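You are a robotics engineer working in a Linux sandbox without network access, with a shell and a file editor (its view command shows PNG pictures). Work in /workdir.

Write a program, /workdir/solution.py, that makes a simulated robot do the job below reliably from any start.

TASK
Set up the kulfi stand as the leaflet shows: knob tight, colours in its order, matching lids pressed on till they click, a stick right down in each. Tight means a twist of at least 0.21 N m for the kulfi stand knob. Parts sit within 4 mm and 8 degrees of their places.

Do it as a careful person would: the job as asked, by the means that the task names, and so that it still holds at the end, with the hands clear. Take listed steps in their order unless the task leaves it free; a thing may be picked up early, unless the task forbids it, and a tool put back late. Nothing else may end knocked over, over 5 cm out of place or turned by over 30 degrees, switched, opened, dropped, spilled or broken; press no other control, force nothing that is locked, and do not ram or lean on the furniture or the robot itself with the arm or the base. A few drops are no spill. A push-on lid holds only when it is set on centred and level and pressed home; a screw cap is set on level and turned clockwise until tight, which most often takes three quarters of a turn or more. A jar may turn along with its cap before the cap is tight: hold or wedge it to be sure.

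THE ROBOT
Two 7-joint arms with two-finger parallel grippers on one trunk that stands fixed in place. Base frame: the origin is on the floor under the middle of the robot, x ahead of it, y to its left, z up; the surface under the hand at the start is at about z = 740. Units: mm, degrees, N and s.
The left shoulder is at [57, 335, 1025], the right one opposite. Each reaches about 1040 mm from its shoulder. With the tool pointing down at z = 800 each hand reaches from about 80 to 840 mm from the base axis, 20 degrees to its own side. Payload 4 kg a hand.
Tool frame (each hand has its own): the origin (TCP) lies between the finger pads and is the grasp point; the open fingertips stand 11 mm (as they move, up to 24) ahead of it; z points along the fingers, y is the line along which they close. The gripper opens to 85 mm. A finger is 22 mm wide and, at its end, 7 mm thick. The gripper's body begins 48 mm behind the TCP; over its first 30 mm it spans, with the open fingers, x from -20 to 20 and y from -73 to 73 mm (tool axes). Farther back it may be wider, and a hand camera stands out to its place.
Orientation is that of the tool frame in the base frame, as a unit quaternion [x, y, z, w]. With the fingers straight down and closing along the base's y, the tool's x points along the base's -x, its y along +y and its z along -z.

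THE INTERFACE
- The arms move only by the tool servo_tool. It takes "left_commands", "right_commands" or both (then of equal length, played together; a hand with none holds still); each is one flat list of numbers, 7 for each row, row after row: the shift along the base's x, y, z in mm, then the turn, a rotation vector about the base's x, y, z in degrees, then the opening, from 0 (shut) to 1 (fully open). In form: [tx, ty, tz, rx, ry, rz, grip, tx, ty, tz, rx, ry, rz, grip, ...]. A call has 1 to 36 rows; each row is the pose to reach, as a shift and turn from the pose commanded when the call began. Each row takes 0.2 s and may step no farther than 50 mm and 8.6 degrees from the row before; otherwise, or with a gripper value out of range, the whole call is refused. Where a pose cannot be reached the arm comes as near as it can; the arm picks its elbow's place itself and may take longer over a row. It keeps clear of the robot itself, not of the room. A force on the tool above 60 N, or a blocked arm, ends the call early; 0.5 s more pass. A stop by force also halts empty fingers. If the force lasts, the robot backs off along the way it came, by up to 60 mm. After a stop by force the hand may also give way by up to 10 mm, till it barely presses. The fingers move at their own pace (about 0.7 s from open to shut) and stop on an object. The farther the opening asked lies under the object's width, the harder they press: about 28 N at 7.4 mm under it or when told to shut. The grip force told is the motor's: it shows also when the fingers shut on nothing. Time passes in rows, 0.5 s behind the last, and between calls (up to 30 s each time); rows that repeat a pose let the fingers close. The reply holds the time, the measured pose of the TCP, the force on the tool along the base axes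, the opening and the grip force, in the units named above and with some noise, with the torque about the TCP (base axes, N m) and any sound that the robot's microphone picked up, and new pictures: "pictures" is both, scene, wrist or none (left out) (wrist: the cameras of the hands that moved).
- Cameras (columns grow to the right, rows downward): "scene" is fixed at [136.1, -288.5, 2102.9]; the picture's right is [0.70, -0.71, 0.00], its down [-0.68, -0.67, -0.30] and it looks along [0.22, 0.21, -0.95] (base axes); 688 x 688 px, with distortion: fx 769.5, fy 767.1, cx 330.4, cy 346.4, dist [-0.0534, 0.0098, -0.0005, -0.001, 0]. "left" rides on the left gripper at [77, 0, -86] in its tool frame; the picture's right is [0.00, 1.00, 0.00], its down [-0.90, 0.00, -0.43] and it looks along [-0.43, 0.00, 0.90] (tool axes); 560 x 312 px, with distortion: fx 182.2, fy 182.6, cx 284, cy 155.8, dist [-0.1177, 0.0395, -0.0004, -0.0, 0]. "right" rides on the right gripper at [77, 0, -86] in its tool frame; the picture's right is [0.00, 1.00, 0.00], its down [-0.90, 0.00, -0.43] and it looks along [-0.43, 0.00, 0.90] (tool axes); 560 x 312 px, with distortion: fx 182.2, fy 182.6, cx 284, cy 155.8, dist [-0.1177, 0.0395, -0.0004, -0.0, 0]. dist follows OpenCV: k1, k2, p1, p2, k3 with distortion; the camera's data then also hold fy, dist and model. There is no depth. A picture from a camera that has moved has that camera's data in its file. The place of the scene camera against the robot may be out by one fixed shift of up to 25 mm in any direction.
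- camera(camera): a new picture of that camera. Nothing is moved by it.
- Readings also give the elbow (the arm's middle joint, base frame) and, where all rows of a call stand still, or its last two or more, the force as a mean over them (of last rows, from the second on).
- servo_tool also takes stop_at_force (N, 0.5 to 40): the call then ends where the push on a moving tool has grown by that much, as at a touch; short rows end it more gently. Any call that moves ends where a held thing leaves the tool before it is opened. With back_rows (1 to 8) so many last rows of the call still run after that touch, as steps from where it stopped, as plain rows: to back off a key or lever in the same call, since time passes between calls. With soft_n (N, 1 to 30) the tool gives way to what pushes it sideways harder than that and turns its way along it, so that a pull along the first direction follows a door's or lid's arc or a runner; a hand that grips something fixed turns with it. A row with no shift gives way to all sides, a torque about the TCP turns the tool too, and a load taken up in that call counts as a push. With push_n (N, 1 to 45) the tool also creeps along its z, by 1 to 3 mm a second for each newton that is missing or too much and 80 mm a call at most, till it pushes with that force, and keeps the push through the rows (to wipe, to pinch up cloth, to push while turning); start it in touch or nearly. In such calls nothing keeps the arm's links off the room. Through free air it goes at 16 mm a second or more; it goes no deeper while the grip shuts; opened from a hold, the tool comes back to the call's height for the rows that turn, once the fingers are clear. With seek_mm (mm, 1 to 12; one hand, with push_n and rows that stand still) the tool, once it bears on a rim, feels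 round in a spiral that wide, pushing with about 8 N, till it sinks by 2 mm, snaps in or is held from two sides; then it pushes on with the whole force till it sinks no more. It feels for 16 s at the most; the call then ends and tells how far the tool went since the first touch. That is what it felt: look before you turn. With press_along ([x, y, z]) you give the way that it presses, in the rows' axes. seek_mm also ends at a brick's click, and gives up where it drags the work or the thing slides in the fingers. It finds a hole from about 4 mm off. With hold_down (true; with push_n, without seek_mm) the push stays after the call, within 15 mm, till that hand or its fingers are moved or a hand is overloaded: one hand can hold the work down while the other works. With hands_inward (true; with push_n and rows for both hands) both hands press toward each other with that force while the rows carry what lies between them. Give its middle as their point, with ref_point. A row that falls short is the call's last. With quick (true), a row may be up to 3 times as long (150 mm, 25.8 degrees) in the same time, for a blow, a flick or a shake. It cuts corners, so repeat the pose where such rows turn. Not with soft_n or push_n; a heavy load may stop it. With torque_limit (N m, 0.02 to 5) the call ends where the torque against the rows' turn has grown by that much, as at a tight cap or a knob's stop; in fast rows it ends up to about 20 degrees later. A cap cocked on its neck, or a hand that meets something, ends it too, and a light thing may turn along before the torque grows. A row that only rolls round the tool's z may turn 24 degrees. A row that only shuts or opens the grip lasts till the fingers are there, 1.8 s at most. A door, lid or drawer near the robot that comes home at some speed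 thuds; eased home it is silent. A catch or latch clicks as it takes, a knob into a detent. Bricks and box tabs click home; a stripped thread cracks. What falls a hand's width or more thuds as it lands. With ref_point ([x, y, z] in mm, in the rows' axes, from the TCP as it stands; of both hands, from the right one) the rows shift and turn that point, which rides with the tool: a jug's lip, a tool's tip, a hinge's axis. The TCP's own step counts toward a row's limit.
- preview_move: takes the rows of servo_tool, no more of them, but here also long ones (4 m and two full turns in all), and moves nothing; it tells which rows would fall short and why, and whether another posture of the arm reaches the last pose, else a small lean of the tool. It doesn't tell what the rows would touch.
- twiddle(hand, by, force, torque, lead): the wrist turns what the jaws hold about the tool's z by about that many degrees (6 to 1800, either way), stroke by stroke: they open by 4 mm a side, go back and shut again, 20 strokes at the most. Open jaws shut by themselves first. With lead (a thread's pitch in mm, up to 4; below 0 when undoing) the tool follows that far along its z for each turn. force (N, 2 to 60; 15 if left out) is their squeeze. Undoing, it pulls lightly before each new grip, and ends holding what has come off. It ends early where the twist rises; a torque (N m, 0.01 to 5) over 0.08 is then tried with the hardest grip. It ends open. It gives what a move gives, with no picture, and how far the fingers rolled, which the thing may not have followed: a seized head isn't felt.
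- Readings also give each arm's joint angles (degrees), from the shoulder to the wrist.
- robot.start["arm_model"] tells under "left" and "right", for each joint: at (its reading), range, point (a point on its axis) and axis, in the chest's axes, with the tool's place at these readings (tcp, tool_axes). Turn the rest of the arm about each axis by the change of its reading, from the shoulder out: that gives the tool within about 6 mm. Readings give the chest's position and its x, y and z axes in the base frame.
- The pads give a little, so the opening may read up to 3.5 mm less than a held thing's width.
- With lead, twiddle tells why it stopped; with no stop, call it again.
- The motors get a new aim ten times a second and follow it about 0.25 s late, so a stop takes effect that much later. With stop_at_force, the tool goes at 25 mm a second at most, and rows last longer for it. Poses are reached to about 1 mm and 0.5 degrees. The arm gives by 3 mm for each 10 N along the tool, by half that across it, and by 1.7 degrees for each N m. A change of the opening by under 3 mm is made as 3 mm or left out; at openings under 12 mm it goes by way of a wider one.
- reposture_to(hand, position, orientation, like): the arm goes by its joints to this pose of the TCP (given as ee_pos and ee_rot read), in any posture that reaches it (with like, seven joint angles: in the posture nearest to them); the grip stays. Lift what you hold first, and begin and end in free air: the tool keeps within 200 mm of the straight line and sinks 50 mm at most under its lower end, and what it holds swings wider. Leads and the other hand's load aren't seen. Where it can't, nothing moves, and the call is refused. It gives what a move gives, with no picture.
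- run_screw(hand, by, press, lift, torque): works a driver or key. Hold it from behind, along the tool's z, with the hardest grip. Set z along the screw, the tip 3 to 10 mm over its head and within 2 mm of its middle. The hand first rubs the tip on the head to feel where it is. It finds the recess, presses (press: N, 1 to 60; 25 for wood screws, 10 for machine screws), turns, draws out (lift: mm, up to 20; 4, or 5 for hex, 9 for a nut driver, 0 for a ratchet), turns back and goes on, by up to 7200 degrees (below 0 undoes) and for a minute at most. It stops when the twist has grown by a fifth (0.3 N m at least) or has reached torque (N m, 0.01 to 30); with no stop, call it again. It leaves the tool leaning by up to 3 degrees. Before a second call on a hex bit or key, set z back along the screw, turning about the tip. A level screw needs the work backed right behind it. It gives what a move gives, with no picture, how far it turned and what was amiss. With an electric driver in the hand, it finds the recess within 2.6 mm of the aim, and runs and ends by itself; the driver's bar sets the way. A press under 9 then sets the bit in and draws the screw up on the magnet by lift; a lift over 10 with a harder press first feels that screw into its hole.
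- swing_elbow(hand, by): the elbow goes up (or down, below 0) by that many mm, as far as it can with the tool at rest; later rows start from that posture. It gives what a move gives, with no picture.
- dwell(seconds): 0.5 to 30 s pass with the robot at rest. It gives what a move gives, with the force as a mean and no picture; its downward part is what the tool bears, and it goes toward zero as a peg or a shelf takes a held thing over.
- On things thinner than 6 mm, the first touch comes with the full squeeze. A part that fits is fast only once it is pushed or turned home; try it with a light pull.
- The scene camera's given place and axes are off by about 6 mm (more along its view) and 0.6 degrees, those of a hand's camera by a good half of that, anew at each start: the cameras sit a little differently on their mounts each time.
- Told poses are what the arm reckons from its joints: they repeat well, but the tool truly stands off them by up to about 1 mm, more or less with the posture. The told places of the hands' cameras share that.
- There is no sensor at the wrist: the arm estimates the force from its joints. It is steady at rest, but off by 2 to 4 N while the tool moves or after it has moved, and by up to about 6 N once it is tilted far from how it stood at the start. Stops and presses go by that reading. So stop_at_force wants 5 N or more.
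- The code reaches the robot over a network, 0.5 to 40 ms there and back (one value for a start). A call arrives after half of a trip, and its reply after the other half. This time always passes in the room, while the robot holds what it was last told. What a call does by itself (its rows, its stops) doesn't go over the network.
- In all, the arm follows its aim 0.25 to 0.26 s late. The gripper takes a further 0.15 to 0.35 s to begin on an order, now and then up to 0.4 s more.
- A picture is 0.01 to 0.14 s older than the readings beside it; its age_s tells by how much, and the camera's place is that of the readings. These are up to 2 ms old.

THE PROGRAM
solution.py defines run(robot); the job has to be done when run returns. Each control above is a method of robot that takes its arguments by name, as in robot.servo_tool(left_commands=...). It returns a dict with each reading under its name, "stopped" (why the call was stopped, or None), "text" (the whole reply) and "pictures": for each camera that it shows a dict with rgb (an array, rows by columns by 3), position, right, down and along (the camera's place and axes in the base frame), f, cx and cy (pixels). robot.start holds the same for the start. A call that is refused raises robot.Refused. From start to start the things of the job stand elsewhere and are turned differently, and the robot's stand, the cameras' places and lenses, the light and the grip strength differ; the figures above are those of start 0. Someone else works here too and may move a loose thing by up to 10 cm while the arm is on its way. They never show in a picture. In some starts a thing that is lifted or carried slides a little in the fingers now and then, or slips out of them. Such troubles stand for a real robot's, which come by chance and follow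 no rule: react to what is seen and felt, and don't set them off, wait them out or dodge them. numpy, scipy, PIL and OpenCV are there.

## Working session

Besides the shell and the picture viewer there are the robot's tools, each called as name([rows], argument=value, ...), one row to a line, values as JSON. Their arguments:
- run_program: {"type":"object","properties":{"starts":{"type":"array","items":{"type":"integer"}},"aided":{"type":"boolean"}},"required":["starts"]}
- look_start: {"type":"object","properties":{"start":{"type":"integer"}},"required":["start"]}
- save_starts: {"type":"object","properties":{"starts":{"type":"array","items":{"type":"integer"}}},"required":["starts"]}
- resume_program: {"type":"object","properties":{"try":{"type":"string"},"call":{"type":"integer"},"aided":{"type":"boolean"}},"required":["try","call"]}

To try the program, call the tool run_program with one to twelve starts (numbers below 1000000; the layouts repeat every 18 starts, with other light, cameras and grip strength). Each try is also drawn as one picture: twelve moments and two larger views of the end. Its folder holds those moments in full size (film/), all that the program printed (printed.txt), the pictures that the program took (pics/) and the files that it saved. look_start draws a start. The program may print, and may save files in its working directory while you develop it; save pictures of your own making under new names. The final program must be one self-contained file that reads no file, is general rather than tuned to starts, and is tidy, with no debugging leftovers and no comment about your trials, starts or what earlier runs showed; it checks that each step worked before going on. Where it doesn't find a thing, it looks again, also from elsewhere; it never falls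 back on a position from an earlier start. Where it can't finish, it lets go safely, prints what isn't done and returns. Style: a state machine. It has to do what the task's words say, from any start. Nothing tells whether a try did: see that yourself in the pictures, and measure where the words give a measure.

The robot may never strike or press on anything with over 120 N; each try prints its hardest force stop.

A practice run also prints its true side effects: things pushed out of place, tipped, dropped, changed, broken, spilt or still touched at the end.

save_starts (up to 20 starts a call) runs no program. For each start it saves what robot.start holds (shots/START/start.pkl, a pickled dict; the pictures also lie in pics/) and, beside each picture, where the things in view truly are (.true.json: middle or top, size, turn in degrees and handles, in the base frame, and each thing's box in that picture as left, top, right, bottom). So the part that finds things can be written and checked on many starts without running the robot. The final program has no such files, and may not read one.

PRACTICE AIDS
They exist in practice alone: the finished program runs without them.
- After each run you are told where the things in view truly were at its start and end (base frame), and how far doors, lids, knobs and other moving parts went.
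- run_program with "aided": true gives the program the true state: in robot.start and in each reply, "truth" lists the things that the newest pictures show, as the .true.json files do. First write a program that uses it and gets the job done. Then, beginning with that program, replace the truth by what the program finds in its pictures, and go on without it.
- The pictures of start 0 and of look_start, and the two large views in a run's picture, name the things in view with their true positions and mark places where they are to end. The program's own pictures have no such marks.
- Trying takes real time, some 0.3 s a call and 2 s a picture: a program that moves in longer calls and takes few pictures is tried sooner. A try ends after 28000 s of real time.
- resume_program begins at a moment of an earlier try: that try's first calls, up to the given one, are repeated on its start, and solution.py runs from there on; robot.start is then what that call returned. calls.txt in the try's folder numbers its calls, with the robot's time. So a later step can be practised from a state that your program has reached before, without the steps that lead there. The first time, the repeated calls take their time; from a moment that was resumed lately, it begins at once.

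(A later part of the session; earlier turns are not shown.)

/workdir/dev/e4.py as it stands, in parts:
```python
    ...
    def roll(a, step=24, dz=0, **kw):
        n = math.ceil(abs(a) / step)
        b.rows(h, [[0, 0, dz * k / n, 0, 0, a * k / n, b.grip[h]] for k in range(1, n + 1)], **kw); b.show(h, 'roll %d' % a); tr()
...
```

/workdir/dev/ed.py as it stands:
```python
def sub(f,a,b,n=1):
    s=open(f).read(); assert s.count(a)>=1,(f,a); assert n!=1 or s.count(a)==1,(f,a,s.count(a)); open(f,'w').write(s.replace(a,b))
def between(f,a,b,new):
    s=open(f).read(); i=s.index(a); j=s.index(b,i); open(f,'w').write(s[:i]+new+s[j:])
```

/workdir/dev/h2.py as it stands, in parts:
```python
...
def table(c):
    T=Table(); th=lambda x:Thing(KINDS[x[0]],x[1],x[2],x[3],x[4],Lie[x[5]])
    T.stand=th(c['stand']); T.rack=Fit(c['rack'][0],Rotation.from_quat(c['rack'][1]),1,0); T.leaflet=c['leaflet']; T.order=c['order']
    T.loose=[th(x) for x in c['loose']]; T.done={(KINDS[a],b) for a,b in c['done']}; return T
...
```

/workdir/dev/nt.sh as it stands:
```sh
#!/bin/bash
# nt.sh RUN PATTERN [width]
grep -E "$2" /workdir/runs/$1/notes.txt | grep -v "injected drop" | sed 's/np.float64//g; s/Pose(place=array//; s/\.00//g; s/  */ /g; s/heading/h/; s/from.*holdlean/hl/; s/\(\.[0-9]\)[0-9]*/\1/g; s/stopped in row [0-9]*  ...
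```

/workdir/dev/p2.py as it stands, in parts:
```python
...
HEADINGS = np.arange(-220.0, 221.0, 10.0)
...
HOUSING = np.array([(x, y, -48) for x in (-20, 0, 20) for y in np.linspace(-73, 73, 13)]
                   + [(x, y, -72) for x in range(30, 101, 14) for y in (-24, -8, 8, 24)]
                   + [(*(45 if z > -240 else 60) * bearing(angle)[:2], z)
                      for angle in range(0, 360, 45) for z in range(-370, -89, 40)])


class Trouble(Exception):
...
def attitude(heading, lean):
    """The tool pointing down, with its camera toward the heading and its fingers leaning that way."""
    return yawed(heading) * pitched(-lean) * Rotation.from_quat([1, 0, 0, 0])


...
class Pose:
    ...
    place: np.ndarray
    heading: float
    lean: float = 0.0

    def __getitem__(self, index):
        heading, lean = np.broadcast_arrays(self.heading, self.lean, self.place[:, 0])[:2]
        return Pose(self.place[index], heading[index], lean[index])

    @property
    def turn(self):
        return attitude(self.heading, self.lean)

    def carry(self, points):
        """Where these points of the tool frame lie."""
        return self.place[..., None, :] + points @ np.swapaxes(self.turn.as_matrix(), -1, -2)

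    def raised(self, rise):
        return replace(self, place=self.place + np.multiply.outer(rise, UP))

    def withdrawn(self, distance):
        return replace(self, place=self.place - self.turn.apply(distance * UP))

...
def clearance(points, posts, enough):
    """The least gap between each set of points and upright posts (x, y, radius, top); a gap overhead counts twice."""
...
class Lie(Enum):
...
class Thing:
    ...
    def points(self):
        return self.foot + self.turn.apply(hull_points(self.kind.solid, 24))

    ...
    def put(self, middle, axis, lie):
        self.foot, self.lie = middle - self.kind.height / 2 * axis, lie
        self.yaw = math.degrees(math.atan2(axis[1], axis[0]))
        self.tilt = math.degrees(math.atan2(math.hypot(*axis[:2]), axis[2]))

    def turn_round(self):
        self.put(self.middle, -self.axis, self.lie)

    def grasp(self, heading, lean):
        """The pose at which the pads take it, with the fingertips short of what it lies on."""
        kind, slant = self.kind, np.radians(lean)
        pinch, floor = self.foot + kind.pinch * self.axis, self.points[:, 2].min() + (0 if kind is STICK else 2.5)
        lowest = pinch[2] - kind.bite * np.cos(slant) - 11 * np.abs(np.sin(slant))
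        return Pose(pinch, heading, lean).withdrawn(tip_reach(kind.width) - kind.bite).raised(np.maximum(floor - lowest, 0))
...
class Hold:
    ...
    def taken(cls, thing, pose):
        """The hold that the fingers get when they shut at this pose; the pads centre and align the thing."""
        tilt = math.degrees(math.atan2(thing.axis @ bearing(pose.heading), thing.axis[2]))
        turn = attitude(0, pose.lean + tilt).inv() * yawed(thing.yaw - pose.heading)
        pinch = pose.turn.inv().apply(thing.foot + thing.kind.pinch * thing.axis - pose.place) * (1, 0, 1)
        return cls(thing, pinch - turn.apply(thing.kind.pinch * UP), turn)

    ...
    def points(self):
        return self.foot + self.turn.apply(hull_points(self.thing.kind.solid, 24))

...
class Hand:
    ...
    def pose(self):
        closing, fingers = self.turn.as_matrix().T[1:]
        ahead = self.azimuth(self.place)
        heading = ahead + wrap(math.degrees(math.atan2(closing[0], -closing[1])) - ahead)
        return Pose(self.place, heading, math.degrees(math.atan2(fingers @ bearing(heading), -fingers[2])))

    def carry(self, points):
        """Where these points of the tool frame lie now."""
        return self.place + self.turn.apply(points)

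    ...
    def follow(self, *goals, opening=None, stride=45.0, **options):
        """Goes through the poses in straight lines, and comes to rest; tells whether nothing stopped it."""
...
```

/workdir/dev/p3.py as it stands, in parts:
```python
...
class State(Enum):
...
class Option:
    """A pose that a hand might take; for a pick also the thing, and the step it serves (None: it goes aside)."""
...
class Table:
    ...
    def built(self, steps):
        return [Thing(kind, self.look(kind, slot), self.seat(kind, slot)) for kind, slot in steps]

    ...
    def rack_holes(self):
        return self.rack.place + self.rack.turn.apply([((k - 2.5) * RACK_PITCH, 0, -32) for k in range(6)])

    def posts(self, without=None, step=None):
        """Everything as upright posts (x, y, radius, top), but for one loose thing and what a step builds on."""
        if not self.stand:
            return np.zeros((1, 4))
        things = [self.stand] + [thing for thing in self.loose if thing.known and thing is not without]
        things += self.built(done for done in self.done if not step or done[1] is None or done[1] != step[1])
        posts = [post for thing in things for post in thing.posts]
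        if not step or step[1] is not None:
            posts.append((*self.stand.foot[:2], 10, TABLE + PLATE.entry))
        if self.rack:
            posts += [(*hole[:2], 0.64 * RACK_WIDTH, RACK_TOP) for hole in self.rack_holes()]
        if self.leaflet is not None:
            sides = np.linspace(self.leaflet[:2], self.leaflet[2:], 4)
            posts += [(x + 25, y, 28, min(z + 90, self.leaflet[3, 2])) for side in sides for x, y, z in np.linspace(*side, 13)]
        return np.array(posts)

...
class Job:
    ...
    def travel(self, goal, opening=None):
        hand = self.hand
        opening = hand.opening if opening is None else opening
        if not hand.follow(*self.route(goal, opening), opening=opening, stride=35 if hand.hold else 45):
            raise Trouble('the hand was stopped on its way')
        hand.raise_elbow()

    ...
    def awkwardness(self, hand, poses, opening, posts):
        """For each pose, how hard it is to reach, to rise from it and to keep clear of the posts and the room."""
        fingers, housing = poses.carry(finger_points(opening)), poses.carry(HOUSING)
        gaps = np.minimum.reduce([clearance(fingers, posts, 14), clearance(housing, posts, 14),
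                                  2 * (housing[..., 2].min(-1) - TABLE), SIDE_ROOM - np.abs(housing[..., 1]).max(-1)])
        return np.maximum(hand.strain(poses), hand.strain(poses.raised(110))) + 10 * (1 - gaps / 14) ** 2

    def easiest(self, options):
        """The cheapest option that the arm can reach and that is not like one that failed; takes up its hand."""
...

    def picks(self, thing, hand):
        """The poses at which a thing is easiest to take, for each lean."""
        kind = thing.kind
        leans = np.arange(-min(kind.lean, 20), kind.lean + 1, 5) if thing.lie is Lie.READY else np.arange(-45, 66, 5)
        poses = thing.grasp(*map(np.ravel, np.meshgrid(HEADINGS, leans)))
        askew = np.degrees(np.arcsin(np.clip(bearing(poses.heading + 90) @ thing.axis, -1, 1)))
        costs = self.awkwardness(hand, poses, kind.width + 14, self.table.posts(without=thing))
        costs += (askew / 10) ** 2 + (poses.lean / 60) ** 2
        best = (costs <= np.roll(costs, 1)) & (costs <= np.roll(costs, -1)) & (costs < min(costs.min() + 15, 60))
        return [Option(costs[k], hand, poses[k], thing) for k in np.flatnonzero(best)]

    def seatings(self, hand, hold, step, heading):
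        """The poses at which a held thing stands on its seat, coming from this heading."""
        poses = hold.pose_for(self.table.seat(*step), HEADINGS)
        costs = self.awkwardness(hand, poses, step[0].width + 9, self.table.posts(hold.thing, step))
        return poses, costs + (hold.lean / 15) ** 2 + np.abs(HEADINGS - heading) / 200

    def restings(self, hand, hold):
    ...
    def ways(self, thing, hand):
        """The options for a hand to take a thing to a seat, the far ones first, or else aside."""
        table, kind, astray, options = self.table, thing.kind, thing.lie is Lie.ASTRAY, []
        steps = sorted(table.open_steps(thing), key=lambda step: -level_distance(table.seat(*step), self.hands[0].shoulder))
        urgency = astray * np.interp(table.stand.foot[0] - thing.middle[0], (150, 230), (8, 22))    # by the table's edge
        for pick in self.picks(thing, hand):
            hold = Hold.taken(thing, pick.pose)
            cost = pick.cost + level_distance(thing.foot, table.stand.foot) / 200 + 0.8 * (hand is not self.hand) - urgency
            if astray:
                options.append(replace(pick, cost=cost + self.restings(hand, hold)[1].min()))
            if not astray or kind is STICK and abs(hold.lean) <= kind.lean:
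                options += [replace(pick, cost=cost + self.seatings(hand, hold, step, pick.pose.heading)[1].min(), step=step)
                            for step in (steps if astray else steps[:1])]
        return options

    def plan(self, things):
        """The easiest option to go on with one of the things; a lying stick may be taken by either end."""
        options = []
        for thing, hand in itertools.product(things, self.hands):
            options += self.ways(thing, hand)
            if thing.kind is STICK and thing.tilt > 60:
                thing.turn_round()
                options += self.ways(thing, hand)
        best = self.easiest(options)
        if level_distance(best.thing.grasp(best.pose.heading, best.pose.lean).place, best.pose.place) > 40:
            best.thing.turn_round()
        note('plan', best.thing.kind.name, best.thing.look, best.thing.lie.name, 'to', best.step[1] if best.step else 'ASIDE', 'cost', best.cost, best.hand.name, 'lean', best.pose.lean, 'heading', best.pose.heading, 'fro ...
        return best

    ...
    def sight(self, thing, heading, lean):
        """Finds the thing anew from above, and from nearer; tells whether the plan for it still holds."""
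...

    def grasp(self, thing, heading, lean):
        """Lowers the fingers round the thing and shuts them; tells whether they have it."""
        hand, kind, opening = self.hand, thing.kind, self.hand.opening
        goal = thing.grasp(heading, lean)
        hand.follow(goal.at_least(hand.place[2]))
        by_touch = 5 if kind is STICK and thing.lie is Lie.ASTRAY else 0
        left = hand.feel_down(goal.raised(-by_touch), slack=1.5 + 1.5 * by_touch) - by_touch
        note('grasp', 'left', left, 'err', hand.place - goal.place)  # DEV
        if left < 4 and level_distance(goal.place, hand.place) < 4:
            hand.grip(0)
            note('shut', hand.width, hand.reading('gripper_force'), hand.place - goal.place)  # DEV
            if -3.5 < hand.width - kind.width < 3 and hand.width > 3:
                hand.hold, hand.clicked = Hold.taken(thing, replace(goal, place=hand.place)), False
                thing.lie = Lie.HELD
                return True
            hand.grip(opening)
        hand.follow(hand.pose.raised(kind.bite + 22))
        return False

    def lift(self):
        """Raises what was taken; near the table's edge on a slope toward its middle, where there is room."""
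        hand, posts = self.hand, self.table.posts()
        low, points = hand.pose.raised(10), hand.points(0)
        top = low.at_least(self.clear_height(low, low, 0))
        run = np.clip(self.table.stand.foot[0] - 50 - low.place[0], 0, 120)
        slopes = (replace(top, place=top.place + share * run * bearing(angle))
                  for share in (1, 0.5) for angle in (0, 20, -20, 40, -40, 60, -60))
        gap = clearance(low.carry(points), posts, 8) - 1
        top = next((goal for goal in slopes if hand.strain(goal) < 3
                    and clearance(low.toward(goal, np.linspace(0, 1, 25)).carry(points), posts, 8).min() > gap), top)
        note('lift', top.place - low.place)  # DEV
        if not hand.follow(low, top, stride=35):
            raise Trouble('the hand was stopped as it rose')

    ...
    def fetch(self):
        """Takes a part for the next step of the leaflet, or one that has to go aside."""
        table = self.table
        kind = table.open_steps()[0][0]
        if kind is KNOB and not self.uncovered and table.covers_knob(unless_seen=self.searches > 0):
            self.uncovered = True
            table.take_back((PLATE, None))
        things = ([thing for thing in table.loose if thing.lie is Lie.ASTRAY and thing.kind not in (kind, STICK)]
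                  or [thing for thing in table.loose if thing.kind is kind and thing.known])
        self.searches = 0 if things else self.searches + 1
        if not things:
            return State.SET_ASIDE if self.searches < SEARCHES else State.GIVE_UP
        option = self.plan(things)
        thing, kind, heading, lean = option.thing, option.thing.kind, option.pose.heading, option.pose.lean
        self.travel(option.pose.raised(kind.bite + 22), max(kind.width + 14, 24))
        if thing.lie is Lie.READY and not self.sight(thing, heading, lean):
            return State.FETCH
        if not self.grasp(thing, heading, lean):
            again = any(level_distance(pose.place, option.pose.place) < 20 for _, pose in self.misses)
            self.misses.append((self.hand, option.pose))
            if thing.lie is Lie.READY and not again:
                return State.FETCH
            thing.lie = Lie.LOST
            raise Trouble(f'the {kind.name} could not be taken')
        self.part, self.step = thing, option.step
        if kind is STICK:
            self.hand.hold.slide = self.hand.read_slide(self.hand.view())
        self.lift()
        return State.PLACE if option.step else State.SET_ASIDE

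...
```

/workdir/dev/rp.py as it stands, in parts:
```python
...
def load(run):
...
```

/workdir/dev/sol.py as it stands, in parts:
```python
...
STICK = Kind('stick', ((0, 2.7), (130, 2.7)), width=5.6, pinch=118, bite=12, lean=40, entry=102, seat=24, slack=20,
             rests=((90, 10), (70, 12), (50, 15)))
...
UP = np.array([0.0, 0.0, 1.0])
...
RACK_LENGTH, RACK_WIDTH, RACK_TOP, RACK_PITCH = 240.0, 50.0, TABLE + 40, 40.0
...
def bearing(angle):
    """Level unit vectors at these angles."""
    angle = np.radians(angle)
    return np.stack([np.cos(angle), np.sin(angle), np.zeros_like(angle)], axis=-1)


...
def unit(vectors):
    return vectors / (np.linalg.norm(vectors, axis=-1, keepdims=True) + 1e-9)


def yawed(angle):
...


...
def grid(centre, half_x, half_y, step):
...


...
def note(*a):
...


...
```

View /workdir/runs/027_start59/film.png

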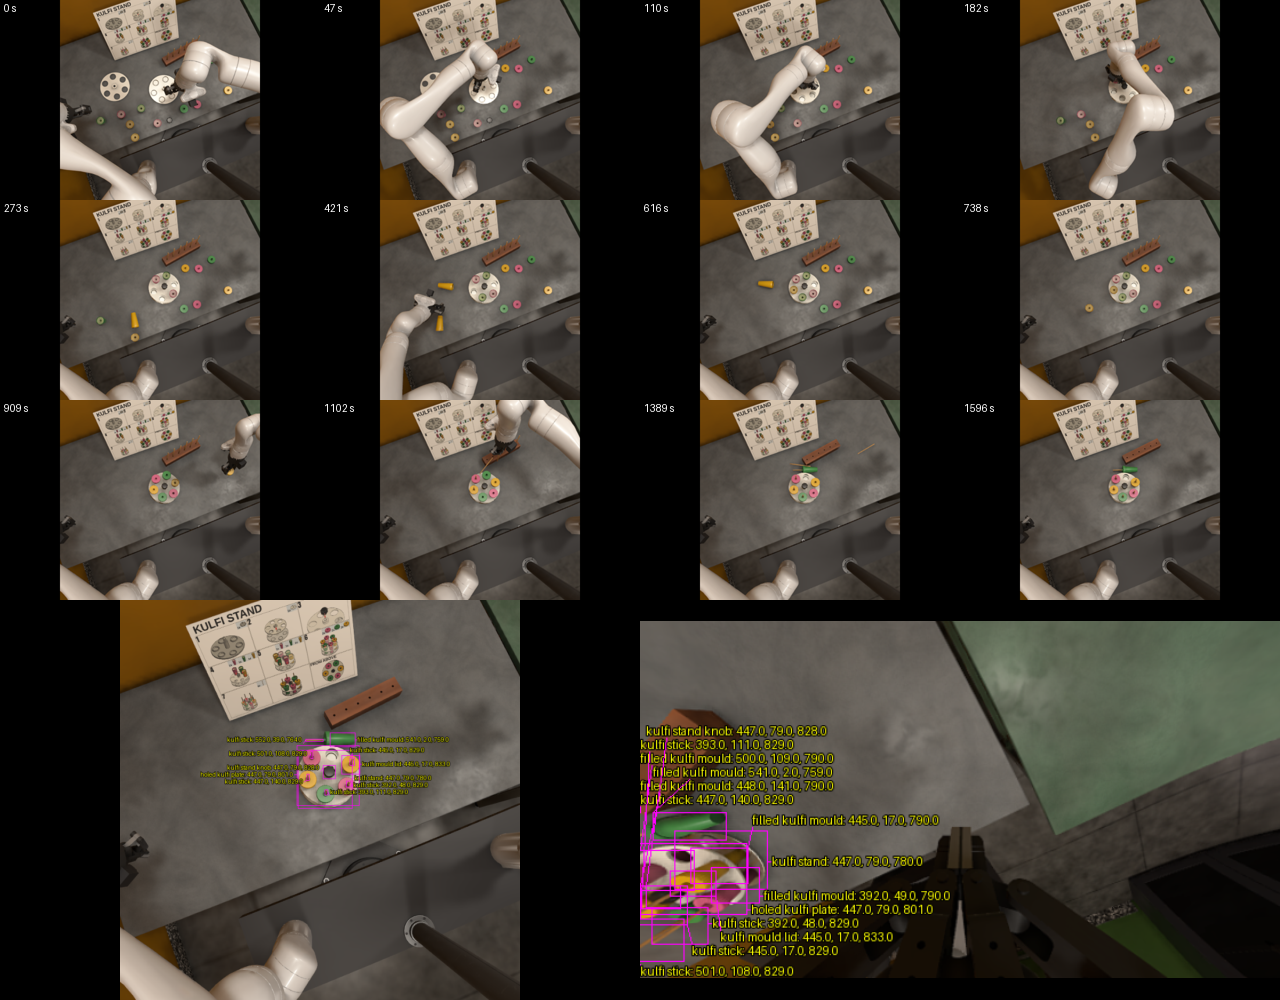

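```bash
cd /workdir/dev; for s in 61 64 63; do echo == $s; ./nt.sh 027_start$s "INJECT drop stick|PRINT.*stick|FOUND stick|plan stick cane ASTRAY|grasp left|shut|aside" 175 | awk '/INJECT drop stick/{f=1} f' | awk '/plan stick cane ASTRAY/{g=1} g||/FOUND|INJECT/' | head -30; done
```

```text
== 61
 774.1 #511 INJECT drop stick row 0 [ 667.5 -118.4 1015.1]
 812.9 #537 FOUND stick cane ASTRAY match 0.8 middle [676.4 -81.0 742.7 ] yaw -14.8 tilt 90 TRUE [678.0, -81.0, 743.0] tilt 90 d [-1.6 -0.1 -0.3]
 906.2 #603 INJECT drop stick row 3 [ 660.8 -171.7 1028.8]
 945.9 #629 FOUND stick cane ASTRAY match 0.9 middle [ 643.3 -134.1 742.7 ] yaw 132.6 tilt 90 TRUE [644.0, -134.0, 743.0] tilt 90 d [-0.7 -0.1 -0.3]
 962.8 #639 FOUND stick cane ASTRAY match 0.8 middle [677.8 -81.5 742.7 ] yaw -15.1 tilt 90 TRUE [678.0, -81.0, 743.0] tilt 90 d [-0.2 -0.5 -0.3]
1015.9 #668 plan stick cane ASTRAY to ASIDE cost 7.3 right lean -25 h -50 hl -115
1037.1 #671 grasp left -1.0 err [ 0.0 0.4 -1.0]
1038.4 #672 shut 5.3 33.7 [ 0.0 0.3 -0.7]
1040.6 #675 aside stick ([ 596.7, -427. , 767.3]), h=(80.0), lean=(-25.0)) tilt -90
1049.7 #679 aside left -0.7
1094.8 #707 FOUND stick cane ASTRAY match 0.9 middle [ 604.3 -378.0 742.7 ] yaw 79.7 tilt 90 TRUE [605.0, -379.0, 743.0] tilt 90 d [-0.7 1. -0.3]
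1110.3 #717 FOUND stick cane ASTRAY match 0.8 middle [677.1 -81.1 742.7 ] yaw -14.7 tilt 90 TRUE [678.0, -81.0, 743.0] tilt 90 d [-0.9 -0.2 -0.3]
1117.1 #720 plan stick cane ASTRAY to 3 cost 2.1 right lean 55 h -100 hl -35
1139.5 #723 grasp left -0.5 err [-0.0 -0.4 -0.5]
1140.8 #724 shut 5.5 34.3 [-0.0 -0.4 -0.4]
1167.2 #745 plan stick cane ASTRAY to ASIDE cost 19.2 right lean 20 h -30 hl 110
1180.0 #749 grasp left 31.5 err [ 0.5 0.0 31.5]
1181.1 #750 PRINT FETCH: the stick could not be taken
1219.3 #774 FOUND stick cane ASTRAY match 0.9 middle [677.0 -81.2 742.7 ] yaw -14.9 tilt 90 TRUE [678.0, -81.0, 743.0] tilt 90 d [-1. -0.3 -0.3]
1231.1 #780 plan stick cane ASTRAY to ASIDE cost 22.4 left lean 25 h -30 hl 115
1243.0 #784 grasp left 31.6 err [ 0.8 -0.1 31.6]
1244.2 #785 PRINT FETCH: the stick could not be taken
1284.9 #811 FOUND stick cane ASTRAY match 0.8 middle [677.9 -81.6 742.7 ] yaw 165.6 tilt 90 TRUE [678.0, -81.0, 743.0] tilt 90 d [-0. -0.6 -0.3]
1291.4 #814 plan stick cane ASTRAY to ASIDE cost 18.8 right lean 20 h -30 hl 110
1305.3 #818 grasp left 31.3 err [ 0.3 0.3 31.3]
1306.4 #819 PRINT FETCH: the stick could not be taken
1344.3 #843 FOUND stick cane ASTRAY match 0.9 middle [676.9 -81.1 742.7 ] yaw 165.2 tilt 90 TRUE [678.0, -81.0, 743.0] tilt 90 d [-1.1 -0.1 -0.3]
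1351.2 #846 plan stick cane ASTRAY to ASIDE cost 26.0 right lean 5 h -30 hl 95
1365.0 #850 grasp left 32.2 err [ 0.3 0.4 32.2]
1366.1 #851 PRINT FETCH: the stick could not be taken
== 64
 878.3 #582 INJECT drop stick row 4 [ 613.3 -213.9 1033.6]
 920.1 #608 FOUND stick cane ASTRAY match 0.9 middle [ 629.4 -165.9 742.7 ] yaw 75.7 tilt 90 TRUE [630.0, -166.0, 743.0] tilt 90 d [-0.6 0.1 -0.3]
1003.9 #664 plan stick cane ASTRAY to ASIDE cost 19.4 right lean 0 h -80 hl 90
1019.1 #667 grasp left -1.2 err [ 0.1 0.0 -1.2]
1020.7 #668 shut 11.7 27.3 [ 3.4 -1.2 -0.7]
1023.4 #670 PRINT FETCH: the stick could not be taken
1066.9 #695 FOUND stick cane ASTRAY match 0.9 middle [ 628.3 -166.6 742.7 ] yaw -96.5 tilt 90 TRUE [628.0, -167.0, 743.0] tilt 90 d [ 0.3 0.4 -0.3]
1074.3 #699 plan stick cane ASTRAY to ASIDE cost 20.2 right lean 0 h 100 hl -90
1090.9 #703 grasp left -1.3 err [ 0.0 -0.2 -1.3]
1092.5 #704 shut 10.3 26.7 [ 3.6 -1.1 -0.8]
1095.5 #706 PRINT FETCH: the stick could not be taken
1140.7 #732 FOUND stick cane ASTRAY match 0.8 middle [ 630.6 -176.1 742.7 ] yaw -92.6 tilt 90 TRUE [631.0, -169.0, 743.0] tilt 90 d [-0.3 -7.1 -0.3]
1148.0 #736 plan stick cane ASTRAY to ASIDE cost 29.4 right lean 0 h -60 hl -90
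1162.5 #740 grasp left 45.4 err [ 0.2 0.5 45.4]
1163.6 #741 PRINT FETCH: the stick could not be taken
1206.5 #766 FOUND stick cane ASTRAY match 0.8 middle [ 630.2 -177.9 742.7 ] yaw 87.6 tilt 90 TRUE [631.0, -169.0, 743.0] tilt 90 d [-0.8 -9. -0.3]
1213.9 #770 plan stick cane ASTRAY to ASIDE cost 28.1 right lean 10 h 110 hl 100
1231.8 #776 grasp left 37.5 err [-0.2 0.6 37.5]
1232.9 #777 PRINT FETCH: the stick could not be taken
1277.2 #803 FOUND stick cane ASTRAY match 0.8 middle [ 630. -184.0 742.7 ] yaw -92.4 tilt 90 TRUE [631.0, -169.0, 743.0] tilt 90 d [ -1. -15.1 -0.3]
1284.4 #807 plan stick cane ASTRAY to ASIDE cost 21.9 right lean -15 h -80 hl -105
1297.4 #810 grasp left 0.5 err [ 0.7 -0.0 0.5]
1298.7 #811 shut 0 21.8 [ 1.5 -0.0 3.6]
1301.4 #813 PRINT FETCH: the stick could not be taken
1344.9 #838 FOUND stick cane ASTRAY match 0.9 middle [ 637.9 -169.4 742.7 ] yaw -93.8 tilt 90 TRUE [638.0, -169.0, 743.0] tilt 90 d [-0. -0.5 -0.3]
1352.1 #842 plan stick cane ASTRAY to ASIDE cost 31.5 right lean 15 h -80 hl 105
1366.7 #845 grasp left -1.2 err [ 0.1 0.0 -1.2]
1368.0 #846 shut 6.4 25.4 [ 0.9 0.3 -0.8]
1370.7 #849 PRINT FETCH: the stick slipped out of the fingers
1413.8 #874 FOUND stick cane ASTRAY match 0.9 middle [ 631.3 -176.6 742.7 ] yaw 90.1 tilt 90 TRUE [632.0, -173.0, 743.0] tilt 90 d [-0.7 -3.6 -0.3]
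== 63
1205.6 #730 INJECT drop stick row 2 [ 577.7 -158.4 1032.5]
1243.2 #755 FOUND stick cane ASTRAY match 0.7 middle [ 591.6 -171.0 772.2] yaw -77.6 tilt 62.6 TRUE [592.0, -171.0, 776.0] tilt 64 d [-0.4 -0.1 -3.8]
1288.2 #784 plan stick cane ASTRAY to 4 cost 0.5 right lean 65 h 100 hl 2.3
1306.3 #788 grasp left 48.3 err [ 1.2 -0.9 48.3 ]
1307.5 #789 PRINT FETCH: the stick could not be taken
1354.4 #815 FOUND stick cane ASTRAY match 0.8 middle [ 590.8 -168.0 775.4 ] yaw -78.1 tilt 59.4 TRUE [591.0, -169.0, 775.0] tilt 59 d [-0.2 1. 0.4]
1362.6 #819 plan stick cane ASTRAY to 3 cost -2.8 right lean 35 h 100 hl -24.4
1380.4 #823 grasp left -4.8 err [ 0.1 -0.2 -4.8]
1381.8 #824 shut 5.6 40.6 [ 0.1 -0.3 -4.7]
1414.3 #849 grasp left 0.3 err [0.0 0.4 0.3]
1415.6 #850 shut 0 34.4 [0.1 0.4 0.3]
1425.8 #857 grasp left -0.3 err [-0.3 0.5 -0.3]
1427.1 #858 shut 0 34.6 [ 0.5 0.7 -0.2]
1429.6 #860 PRINT FETCH: the stick could not be taken
1471.6 #886 FOUND stick cane ASTRAY match 0.9 middle [ 558.6 -336.9 765.6] yaw 26.3 tilt 69.1 TRUE [558.0, -338.0, 764.0] tilt 110 d [0.7 1.1 1.7]
1491.6 #893 grasp left -0.5 err [ 0.4 -0.1 -0.5]
1492.8 #894 shut 5.2 40.1 [ 0.4 -0.1 -0.5]
1531.1 #919 grasp left -0.1 err [-0.2 -0.3 -0.1]
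1532.4 #920 shut 5.2 40.1 [-0.2 -0.4 -0.0]
1557.4 #941 plan stick cane ASTRAY to ASIDE cost 8.8 right lean 5 h 30 hl -105.8
1572.9 #944 grasp left -1.3 err [ 0.4 0.0 -1.3]
1574.2 #945 shut 5.2 40.6 [ 0.4 -0.0 -1.1]
1576.4 #948 aside stick ([ 480.6, -500.9, 767.1]), h=(60.0), lean=(-15.8)) tilt -90
1578.0 #949 INJECT drop stick row 1 [ 493.8 -443.4 878.5]
1620.3 #976 FOUND stick cane ASTRAY match 0.8 middle [ 557.8 -359.5 742.7 ] yaw 41.6 tilt 90 TRUE [548.0, -369.0, 743.0] tilt 90 d [ 9.8 9.5 -0.3]
1628.2 #980 plan stick cane ASTRAY to ASIDE cost 6.9 right lean 0 h 40 hl -90
1642.0 #983 grasp left -1.3 err [-0.1 -0.2 -1.3]
1643.8 #984 shut 5.6 40.1 [ 0.2 0.1 -1.1]
1646.0 #987 aside stick ([ 478.1, -505.6, 765.0]), h=(60.0), lean=(0.0)) tilt -90
1652.0 #990 aside left -0.7
```

```bash
cd /workdir/dev; python - <<'E'
import pickle, numpy as np
np.set_printoptions(precision=0,suppress=True,linewidth=200)
LOG,SN=pickle.load(open('/workdir/runs/027_start59/log.pkl','rb'))
for i in range(778,797):
    n,kw,r=LOG[i]
    if not isinstance(r,dict) or 'right_ee_pos' not in r: print(i,n); continue
    print(i,n,r['time'],np.array(r['right_ee_pos']),np.array(r['right_ft_force']),r['right_gripper_width'],r.get('heard'),str(r['stopped'])[:40])
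E
awk '$1>1267 && $1<1305' /workdir/runs/027_start59/notes.txt | cut -c1-190; ls /workdir/runs/027_start59/pics | awk -F_ '$1>775 && $1<800' | grep png; grep -n "" /workdir/runs/027_start59/calls.txt | sed -n 783,786p | cut -c1-150
```

```text
778 servo_tool 1264.9 [392. 111. 930.] [-1.  1.  1.] 0.0 None None
779 servo_tool 1266.8 [393. 112. 918.] [-2. -0.  2.] 0.0 None stopped in row 7 (right hand): the force
780 servo_tool 1268.2 [392. 112. 955.] [-1. -0.  1.] 0.0 None None
781 preview_move
782 servo_tool 1291.8 [557. -63. 878.] [-1.  0.  0.] 23.9 None None
783 servo_tool 1292.7 [556. -63. 877.] [-1. -1.  0.] 23.9 None None
784 servo_tool 1298.4 [556. -63. 767.] [-1. -1.  1.] 23.9 None stopped in row 26 (right hand): the forc
785 servo_tool 1299.7 [556. -63. 767.] [-1. -1.  1.] 5.2 None None
786 camera
787 servo_tool 1301.9 [556. -63. 881.] [-1.  1.  0.] 5.2 None None
788 preview_move
789 servo_tool 1305.2 [ 554. -425.  881.] [-1.  1. -0.] 5.2 None None
790 servo_tool 1306.8 [ 554. -425.  792.] [-2. -0.  1.] 5.2 None None
791 servo_tool 1309.1 [ 555. -424.  767.] [-2.  1.  3.] 5.2 None stopped in row 9 (right hand): the force
792 servo_tool 1310.5 [ 555. -424.  767.] [-2.  1.  2.] 36.0 None None
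793 servo_tool 1311.8 [ 552. -409.  804.] [-0.  1.  0.] 36.0 None None
794 servo_tool 1315.4 [ 379. -560. 1020.] [-1.  1.  1.] 36.0 None None
795 reposture_to 1317.2 [ 380. -560. 1020.] [-1.  1.  2.] 36.0 None None
796 camera
1268.2 #780 STATE FETCH 18 MB 327 cpu 146.70
1268.2 #781 plan stick cane ASTRAY to ASIDE cost 12.88 right lean -5 heading -60.00 from [497.95  25.14 802.16] holdlean 112.41
1298.4 #784 grasp left 0.87 err [0.25 0.17 0.87]
1299.7 #785 shut 5.20 29.6 [0.25 0.07 0.87]
1299.7 #786 lift [  0.     0.   104.26]
1301.9 #787 STATE SET_ASIDE 18 MB 327 cpu 166.56
1301.9 #788 aside stick Pose(place=array([ 554.19, -424.68,  767.37]), heading=np.float64(-80.0), lean=np.float64(22.408326518776846)) tilt 90.00
776_right.png
780_left.png
782_left.png
787_right.png
790_right.png
793_right.png
798_left.png
783:783 1292.7 s servo_tool
784:784 1298.4 s servo_tool
785:785 1299.7 s servo_tool
786:786 1299.8 s camera
```

```bash
cd /workdir/dev; ./nt.sh 027_start65 "INJECT drop stick|PRINT|FOUND|plan .*ASTRAY|aside" 175 | awk '$1>1060'; ./nt.sh 027_start64 "INJECT|PRINT|FOUND|plan|grasp|built lid|set down|push stick|STOP" 150 | awk '$1>1436' | head -14; echo; ./nt.sh 027_start66 "INJECT|PRINT|FOUND|plan|guesses|made out|out of reach" 200 | head -24
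```

```text
1066.0 #639 PRINT PLACE: the mould slipped out of the fingers
1106.2 #665 FOUND mould pink ASTRAY match 0.8 middle [496.4 302.3 758.2] yaw 83.2 tilt 84.9 TRUE [496.0, 302.0, 758.0] tilt 84 d [0.5 0.4 0.2]
1115.5 #669 plan mould pink ASTRAY to ASIDE cost -5.3 left lean -45 h 80 hl 39.8
1131.1 #675 aside mould ([606.9, 296.8, 826.0]), h=(40.0), lean=(39.8)) tilt 0
1139.7 #678 aside left 0.4
1181.1 #705 FOUND mould pink READY match 0.6 middle [614.5 297.8 782.5 ] yaw 0 tilt 0 TRUE [615.0, 298.0, 782.0] tilt 0 d [-0.5 -0.1 0.5]
1426.5 #890 INJECT drop stick row 2 [ 623.8 -40. 1028.2]
1467.6 #916 FOUND stick cane ASTRAY match 0.8 middle [608.1 -29.5 779.5] yaw 110.5 tilt 54.9 TRUE [610.0, -36.0, 775.0] tilt 59 d [-1.9 6.5 4.6]
1612.0 #1006 PRINT FETCH: the stick slipped out of the fingers
1436.2 #883 PRINT FETCH: the stick could not be taken
1478.4 #908 FOUND stick cane ASTRAY match 0.9 middle [ 631.3 -179.6 742.7 ] yaw 90.0 tilt 90 TRUE [632.0, -173.0, 743.0] tilt 90 d [-0.6 -6.6 -0.3]
1485.7 #912 plan stick cane ASTRAY to ASIDE cost 29.9 right lean 25 h 110 hl 115
1503.3 #917 grasp left -0.9 err [-0.3 0.1 -0.9]
1509.8 #922 INJECT drop stick row 4 [ 585. -259.3 879.3]
1549.4 #947 FOUND stick cane ASTRAY match 0.9 middle [ 599.1 -214.9 742.7 ] yaw -104.1 tilt 90 TRUE [600.0, -214.0, 743.0] tilt 90 d [-0.8 -1. -0.3]
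1556.9 #950 plan stick cane ASTRAY to ASIDE cost 7.6 right lean 25 h 80 hl 115
1573.7 #953 grasp left -1.0 err [ 0.3 0.5 -1.0]
1634.5 #989 FOUND stick cane ASTRAY match 0.9 middle [ 500.6 -241.0 742.7 ] yaw 120.6 tilt 90 TRUE [501.0, -241.0, 743.0] tilt 90 d [-0.4 -0. -0.3]
1642.8 #993 plan stick cane ASTRAY to 3 cost 4.6 right lean 65 h 100 hl -25

 53.5 #28 plan plate light READY to None cost 1.1 left lean 0 h -20 hl 0
 81.7 #48 plan knob dark READY to None cost 2.9 left lean 0 h -30 hl 0
 93.9 #58 INJECT drop knob row 1 [460. -8.9 935.6]
 115.6 #74 guesses knob dark last [460. -9. 914.] [(-0.0, [746.0, 140.0, 756.0]), (-0.0, [752.0, -74.0, 756.0]), (-0.1, [499.0, -172.0, 753.0]), (-0.1, [582.0, -281.0, 783.0]), (0.5, [517.0, -132.0, 7
 133.4 #85 made out 0.2 [511. 56.2 782.5 ] [ 0.3 0.9 -0. ]
 133.4 #85 made out 0.2 [515.4 -38.8 788.2] [-0.9 0.3 0. ]
 147.8 #96 made out 0.2 [ 495.5 -150.0 769.7 ] [0.1 0.9 0. ]
 147.8 #96 made out 0.2 [ 499.0 -173.7 753. ] [ 0. 0. -1.]
 161.2 #106 made out 0.2 [757.9 -92.5 755.9] [-1. -0.0 0. ]
 161.2 #106 made out 0.2 [754.9 -1.1 755.7] [-1. -0.0 0. ]
 177.8 #117 made out 0.3 [766.5 155.9 757.9] [-0.2 0.9 0. ]
 177.8 #117 made out 0.2 [822.4 175.7 786.3] [-0.7 -0.6 -0. ]
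 177.8 #117 PRINT a knob is not in sight
 201.0 #134 guesses knob dark last [460. -9. 914.] [(-0.0, [233.0, 41.0, 754.0]), (0.2, [512.0, -40.0, 794.0]), (-0.1, [497.0, -171.0, 755.0]), (-0.1, [232.0, -350.0, 753.0]), (0.5, [517.0, -132.0, 75
 219.1 #145 made out 0.2 [512.2 -38.6 788.0] [1. 0.0 0. ]
 219.1 #145 made out 0.2 [503.4 48.5 783.2 ] [-0.8 0.5 0. ]
 233.0 #155 made out 0.2 [ 494.6 -150.8 769.7 ] [0.1 0.9 0. ]
 233.0 #155 made out 0.1 [ 500. -175.3 753.0] [-0. 0. -1.]
 233.0 #156 out of reach right 0.9 ([ 110.9, -566.0, 878.4]), h=(10.0), lean=np.int64(25))
 243.1 #165 made out 0.3 [ 245.8 -640.2 755.7] [-0.1 1. 0. ]
 243.1 #165 made out 0.2 [ 250.9 -513.8 753. ] [0. 0. 1.]
 263.6 #177 made out 0.2 [508.6 -38.8 788.4] [0.8 0.4 0. ]
 263.6 #177 made out 0.2 [ 495.7 -133.7 812.1] [ 1. -0.0 -0. ]
 263.6 #177 PRINT a knob is not in sight
```

```bash
cd /workdir/dev; ./nt.sh 027_start66 "PRINT|FOUND|plan|out of reach|grasp|shut|aside|PREVIEW|hold" 230 | awk '$1>264' | awk '!/out of reach|PREVIEW/ || n++<5' | head -24; cd /workdir/runs/027_start59/pics; ls | awk -F_ '$1>760 && $1<830' | grep png | tr '\n' ' '; cat /workdir/dev/mont.py | head -20
```

```text
 276.1 #183 plan plate light ASTRAY to ASIDE cost -6.7 left lean 0 h -40 hl 0
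 284.1 #186 grasp left -0.0 err [ 0.0 0.6 -0.0]
 285.7 #187 shut 25.6 38.0 [-0.3 0.4 0.1]
 287.4 #189 aside plate ([616.2, 320. , 772. ]), h=(0.0), lean=(0.0)) tilt 0
 294.6 #192 aside left 0
 335.2 #219 FOUND plate light READY match 0.9 middle [617.3 320.2 742. ] yaw 0 tilt 0 TRUE [618.0, 320.0, 748.0] tilt 0 d [-0.6 0.2 -6. ]
 351.6 #229 FOUND knob dark READY match 0.7 middle [483.4 11.6 753. ] yaw 0 tilt 0 TRUE [485.0, 11.0, 764.0] tilt 165 d [ -1.5 0.6 -11. ]
 358.2 #232 plan plate light READY to None cost 3.0 left lean 15 h -40 hl 15
 366.1 #238 grasp left -0.3 err [ 0.4 -0.0 -0.3]
 367.9 #239 shut 29.2 37.8 [ 0.4 -0.1 -0.1]
 372.1 #243 hold plate 0 sups [0.8, 0.8, 0.8, 0.9] g 0.0 shift [ 0.4 0.4 -0.5] tilt [-0.6 -0.3 0. ] w 28.9
 375.5 #246 hold plate 1.5 sups [1.0, 1.0, 1.0, 1.0] g 0.0 shift [ 0.0 0.0 -0.1] tilt [ 0.0 -0.0 -0. ] w 28.9
 381.6 #251 PRINT FETCH: no pose is within reach
 437.1 #288 PREVIEW right hand would fall short: row 2, 3, 4, 5, 6, 7, 8 (row 2: joint 4 at its end (1 is at the shoulder); short by 30.0 mm and 3.0 degrees; another posture of the arm reaches the last pose)
 437.1 #288 out of reach right 0.3 ([ 114.2 , -630.6, 878.4]), h=(0.0), lean=np.int64(25))
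 464.6 #307 PRINT a knob is not in sight
 528.8 #344 PREVIEW right hand would fall short: row 2, 3, 4, 5, 6, 7, 8 (row 2: joint 4 at its end (1 is at the shoulder); short by 20.0 mm and 3.0 degrees; another posture of the arm reaches the last pose)
 528.8 #344 out of reach right 0.9 ([ 110.9, -566.2 , 878.4]), h=(10.0), lean=np.int64(25))
 561.0 #371 PRINT a knob is not in sight
 656.2 #437 PREVIEW right hand would fall short: row 1, 2, 3, 4, 5, 6, 7, 8 (row 1: joint 4 at its end (1 is at the shoulder); short by 89.0 mm and 2.0 degrees; another posture of the arm reaches the last pose)
 670.2 #446 PRINT a knob is not in sight
 678.0 #450 PRINT not done: knob, mould 1, mould 2, mould 3, mould 4, mould 5, mould 6, lid 1, lid 2, lid 3, lid 4, lid 5, lid 6, stick 1, stick 2, stick 3, stick 4, stick 5, stick 6
764_right.png 772_scene.png 774_right.png 776_right.png 780_left.png 782_left.png 787_right.png 790_right.png 793_right.png 798_left.png 801_left.png 804_left.png 812_right.png 816_right.png 821_right.png 823_right.png 826_right.png import sys,cv2,numpy as np
def mont(ims,out,cols=3,scale=1.0):
    ims=[cv2.resize(i,None,fx=scale,fy=scale,interpolation=cv2.INTER_CUBIC) for i in ims]
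    H=max(i.shape[0] for i in ims);W=max(i.shape[1] for i in ims)
    rows=(len(ims)+cols-1)//cols
    o=np.zeros((rows*H,cols*W,3),np.uint8)
    for k,i in enumerate(ims):
        o[k//cols*H:k//cols*H+i.shape[0],k%cols*W:k%cols*W+i.shape[1]]=i
    cv2.imwrite(out,o)
if __name__=='__main__':
    mont([cv2.imread(f) for f in sys.argv[4:]],sys.argv[1],int(sys.argv[2]),float(sys.argv[3]))
```

```bash
cd /workdir/dev; awk '$1>1590 && $1<1615' /workdir/runs/027_start65/notes.txt | cut -c1-170; python - <<'E'
import pickle
LOG,SN=pickle.load(open('/workdir/runs/027_start64/log.pkl','rb'))
last=None
for i,(n,kw,r) in enumerate(LOG):
    if i>380 and isinstance(r,dict) and r.get('truth'):
        m=[(t['centre'],t['tilt']) for t in r['truth'] if ('lid' in t['name']) and abs(t['centre'][0]-508)<15 and abs(t['centre'][1]+22)<15]
        if m and m!=last: print(i,r.get('time'),m); last=m
E
./nt.sh 027_start64 "INJECT|PRINT|FOUND|plan (lid|mould)|built mould|set down (lid|mould)|press|seek" 150 | awk '$1>250 && $1<700' | grep -v "READY to\|match 0.9 sup\|left 0.[0-9] err" | head -30
```

```text
1592.3 #996 push stick -0.71
1593.6 #997 STATE FETCH 18 MB 324 cpu 158.79
1593.6 #998 plan stick cane READY to 2 cost 2.17 right lean 5 heading 0.00 from [ 693.87 -294.38  748.  ] holdlean 5.00
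1603.7 #1000 rack 0.96 [-0.54  0.03  0.  ] -0.16
1607.6 #1002 grasp left -0.32 err [-0.7   0.08 -0.32]
1609.0 #1003 shut 5.60 41.4 [-0.7   0.08 -0.22]
1609.0 #1004 lift [ 0.    0.   94.01]
1610.9 #1005   STOP stopped in row 7 (right hand): the held thing left the tool; the commanded pose is now the measured one
1612.0 #1006 PRINT FETCH: the stick slipped out of the fingers
1612.0 #1006 STATE SET_ASIDE 18 MB 324 cpu 165.40
596 None [([508.0, -21.0, 833.0], 0)]
656 995.7 [([509.0, -21.0, 833.0], 0)]
774 1229.0 [([510.0, -24.0, 839.0], 4)]
775 1230.4 [([510.0, -25.0, 840.0], 6)]
776 1231.8 [([510.0, -25.0, 841.0], 7)]
777 1232.9 [([509.0, -20.0, 833.0], 0)]
916 1500.8 [([511.0, -26.0, 835.0], 8)]
920 1506.9 [([510.0, -26.0, 835.0], 8)]
 256.2 #160 INJECT drop mould row 3 [490.3 73.1 940.2]
 297.4 #187 FOUND mould pink ASTRAY match 0.8 middle [537.4 215.1 757.7] yaw 67.1 tilt 84.1 TRUE [537.0, 216.0, 758.0] tilt 84 d [ 0.5 -0.8 -0.2]
 305.4 #190 plan mould pink ASTRAY to ASIDE cost -5.3 left lean -40 h 70 hl 44.1
 370.8 #226 FOUND mould pink READY match 0.7 middle [642.0 165.1 782.5 ] yaw 0 tilt 0 TRUE [642.0, 165.0, 782.0] tilt 0 d [0. 0.1 0.5]
 401.3 #246 built mould 3 match 1 sup 0.9 g 0.2 off [-0.5 0.8 0. ] [509.1 -82.0 748. ]
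 424.0 #261 set down mould left -0.2 err [-0.4 -0.1] F [-1.1 -0.6 0.7] True
 454.8 #284 set down lid left 2.6 err [0.3 0.7] F [-0.3 -0.1 1.7] True
 456.9 #285 press False [561. 10.8 849.3] 48.4
 466.4 #293 press home True 2.6
 482.7 #305 INJECT drop lid row 7 [ 583.5 -146.1 943.1]
 520.0 #330 FOUND lid green ASTRAY match 0.8 middle [ 574.6 -163.3 750.8] yaw 0 tilt 0 TRUE [384.0, -388.0, 749.0] tilt 0 d [190.6 224.6 1.9]
 527.0 #333 plan lid green ASTRAY to ASIDE cost -7.0 right lean 5 h 90 hl 5
 601.9 #371 FOUND lid green READY match 0.7 middle [ 543.2 -341.1 745.5 ] yaw 0 tilt 0 TRUE [384.0, -388.0, 749.0] tilt 0 d [159.3 46.9 -3.5]
 630.1 #390 set down lid left 2.2 err [-0.0 0.0] F [-0.3 -1.1 1.1] True
 632.3 #391 press False [616. -81.8 847.8] 48.8
 641.0 #399 press home True 2.7
 662.2 #417 set down lid left 1.8 err [0.0 0.2] F [-0.8 0.1 2.1] True
 664.3 #418 press True [508.8 -20.4 849.5] 47.5
 689.1 #438 set down lid left 2.8 err [0.8 0.6 ] F [ 0.2 -0.2 1.5] True
 691.3 #439 press True [ 566.4 -114.1 849.7] 48.8
```

```bash
cd /workdir/dev; cat ed.py; cat > e9.py <<'E'
from ed import *
# pinch anywhere along a stray stick
sub('p2.py','''    def turn_round(self):
        self.put(self.middle, -self.axis, self.lie)

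    def grasp(self, heading, lean):
        """The pose at which the pads take it, with the fingertips short of what it lies on."""
        kind, slant = self.kind, np.radians(lean)
        pinch, floor = self.foot + kind.pinch * self.axis, self.points[:, 2].min() + (0 if kind is STICK else 2.5)
        lowest = pinch[2] - kind.bite''','''    def grasp(self, heading, lean, inset=0):
        """The pose at which the pads take it, inset toward its foot, with the fingertips short of what it lies on."""
        kind, slant = self.kind, np.radians(lean)
        pinch = self.foot + np.multiply.outer(kind.pinch - inset, self.axis)
        floor = self.points[:, 2].min() + (0 if kind is STICK else 2.5)
        lowest = pinch[..., 2] - kind.bite''')
between('p2.py','''        tilt = math.degrees(math.atan2(thing.axis @ bearing''','''    @property
    def axis(self):
        return self.turn.apply(UP)

    @property
    def lean''','''        kind, lying = thing.kind, copy.copy(thing)
        if kind is STICK and (pose.place - thing.middle) @ thing.axis < 0:      # its top is the end nearer to the fingers
            lying.put(thing.middle, -thing.axis, thing.lie)
        tilt = math.degrees(math.atan2(lying.axis @ bearing(pose.heading), lying.axis[2]))
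        turn = attitude(0, pose.lean + tilt).inv() * yawed(lying.yaw - pose.heading)
        pinch = pose.turn.inv().apply(lying.foot + kind.pinch * lying.axis - pose.place) * (1, 0, 1)
        return cls(thing, pinch - turn.apply(kind.pinch * UP), turn)

''')
sub('p2.py','''for z in range(-370, -89, 40)])
''','''for z in range(-370, -89, 40)])
WRIST_AXIS, WRIST_RADIUS = np.arange(-375, -134, 20)[:, None] * UP, 45
''')
sub('p3.py','''        gaps = np.minimum.reduce([clearance(fingers, posts, 14), clearance(housing, posts, 14),
''','''        wrist_gap = clearance(poses.carry(WRIST_AXIS), posts + (0, 0, WRIST_RADIUS, WRIST_RADIUS), 14)
        gaps = np.minimum.reduce([clearance(fingers, posts, 14), clearance(housing, posts, 14), wrist_gap,
''')
between('p3.py','''    def picks(self''','''    def seatings(''','''    def picks(self, thing, hand):
        """The poses at which a thing is easiest to take, for each lean; a stray stick is taken wherever there is room."""
        kind, ready = thing.kind, thing.lie is Lie.READY
        leans = np.arange(-min(kind.lean, 20), kind.lean + 1, 5) if ready else np.arange(-45, 66, 5)
        insets = np.linspace(0, 2 * kind.pinch - kind.height, 5 if kind is STICK and not ready else 1)
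        inset, lean, heading = map(np.ravel, np.meshgrid(insets, leans, HEADINGS, indexing='ij'))
        poses = thing.grasp(heading, lean, inset)
        askew = np.degrees(np.arcsin(np.clip(bearing(heading + 90) @ thing.axis, -1, 1)))
        costs = self.awkwardness(hand, poses, kind.width + 14, self.table.posts(without=thing))
        costs += 30 * (clearance(poses.carry(HOUSING), thing.posts, 1) < 0) + (askew / 10) ** 2 + (lean / 60) ** 2
        chosen = (costs - inset * (poses.turn.apply(UP) @ thing.axis) / 50).reshape(len(insets), -1).argmin(0)
        chosen = chosen * len(chosen) + np.arange(len(chosen))
        poses, costs = poses[chosen], costs[chosen]
        best = (costs <= np.roll(costs, 1)) & (costs <= np.roll(costs, -1)) & (costs < min(costs.min() + 15, 60))
        return [Option(costs[k], hand, poses[k], thing) for k in np.flatnonzero(best)]

''')
sub('p3.py','''            if not astray or kind is STICK and abs(hold.lean) <= kind.lean:''','''            if not astray or kind is STICK and abs(hold.lean) <= kind.lean and -hold.foot @ hold.axis > kind.pinch:''')
between('p3.py','''        """The easiest option to go on with one of the things; a lying''','''        note('plan',''','''        """The easiest option to go on with one of the things."""
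        best = self.easiest([option for thing in things for hand in self.hands for option in self.ways(thing, hand)])
''')
sub('p3.py','''    def grasp(self, thing, heading, lean):
        """Lowers the fingers round the thing and shuts them; tells whether they have it."""
        hand, kind, opening = self.hand, thing.kind, self.hand.opening
        goal = thing.grasp(heading, lean)
''','''    def grasp(self, thing, goal):
        """Lowers the fingers round the thing and shuts them; tells whether they have it."""
        hand, kind, opening = self.hand, thing.kind, self.hand.opening
''')
sub('p3.py','''        self.travel(option.pose.raised(kind.bite + 22), max(kind.width + 14, 24))
        if thing.lie is Lie.READY and not self.sight(thing, heading, lean):
            return State.FETCH
        if not self.grasp(thing, heading, lean):
''','''        ready = thing.lie is Lie.READY
        self.travel(option.pose.raised(kind.bite + 22), max(kind.width + 14, 24 * ready))
        if ready and not self.sight(thing, heading, lean):
            return State.FETCH
        if not self.grasp(thing, thing.grasp(heading, lean) if ready else option.pose):
''')
sub('p3.py','''            if thing.lie is Lie.READY and not again:''','''            if ready and not again:''')
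sub('p3.py','''        self.lift()
        return State.PLACE''','''        if not ready:
            self.draw_out()
        self.lift()
        return State.PLACE''')
sub('p3.py','''    def lift(self):''','''    def draw_out(self):
        """Draws what was taken along its axis till it is clear of the rims on the stand."""
        hand, hold = self.hand, self.hand.hold
        line = hand.carry(hold.foot + np.linspace(0, hold.thing.kind.height, 20)[:, None] * hold.axis) + 4 * UP
        shifts = np.arange(0, 61, 5)[:, None] * unit(np.maximum(line[-1] - line[0], (-np.inf, -np.inf, 0)))
        rims = [post for thing in self.table.built(self.table.done) for post in thing.posts]
        shift = shifts[clearance(line + shifts[:, None], rims, 6).argmax()]
        note('draw out', shift)  # DEV
        if shift.any():
            hand.follow(replace(hand.pose, place=hand.place + shift + 3 * UP), stride=5, stop_at_force=10)

    def lift(self):''')
# finer rack
sub('p3.py','''            posts += [(*hole[:2], 0.64 * RACK_WIDTH, RACK_TOP) for hole in self.rack_holes()]
''','''            cells = grid(np.zeros(3), RACK_LENGTH / 2 - 12.5, RACK_WIDTH / 2 - 12.5, (21.5, 25))
            posts += [(x, y, 17, RACK_TOP) for x, y, _ in self.rack.place + self.rack.turn.apply(cells)]
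''')
E
python e9.py; grep -n "turn_round" p?.py
```

```text
def sub(f,a,b,n=1):
    s=open(f).read(); assert s.count(a)>=1,(f,a); assert n!=1 or s.count(a)==1,(f,a,s.count(a)); open(f,'w').write(s.replace(a,b))
def between(f,a,b,new):
    s=open(f).read(); i=s.index(a); j=s.index(b,i); open(f,'w').write(s[:i]+new+s[j:])
```

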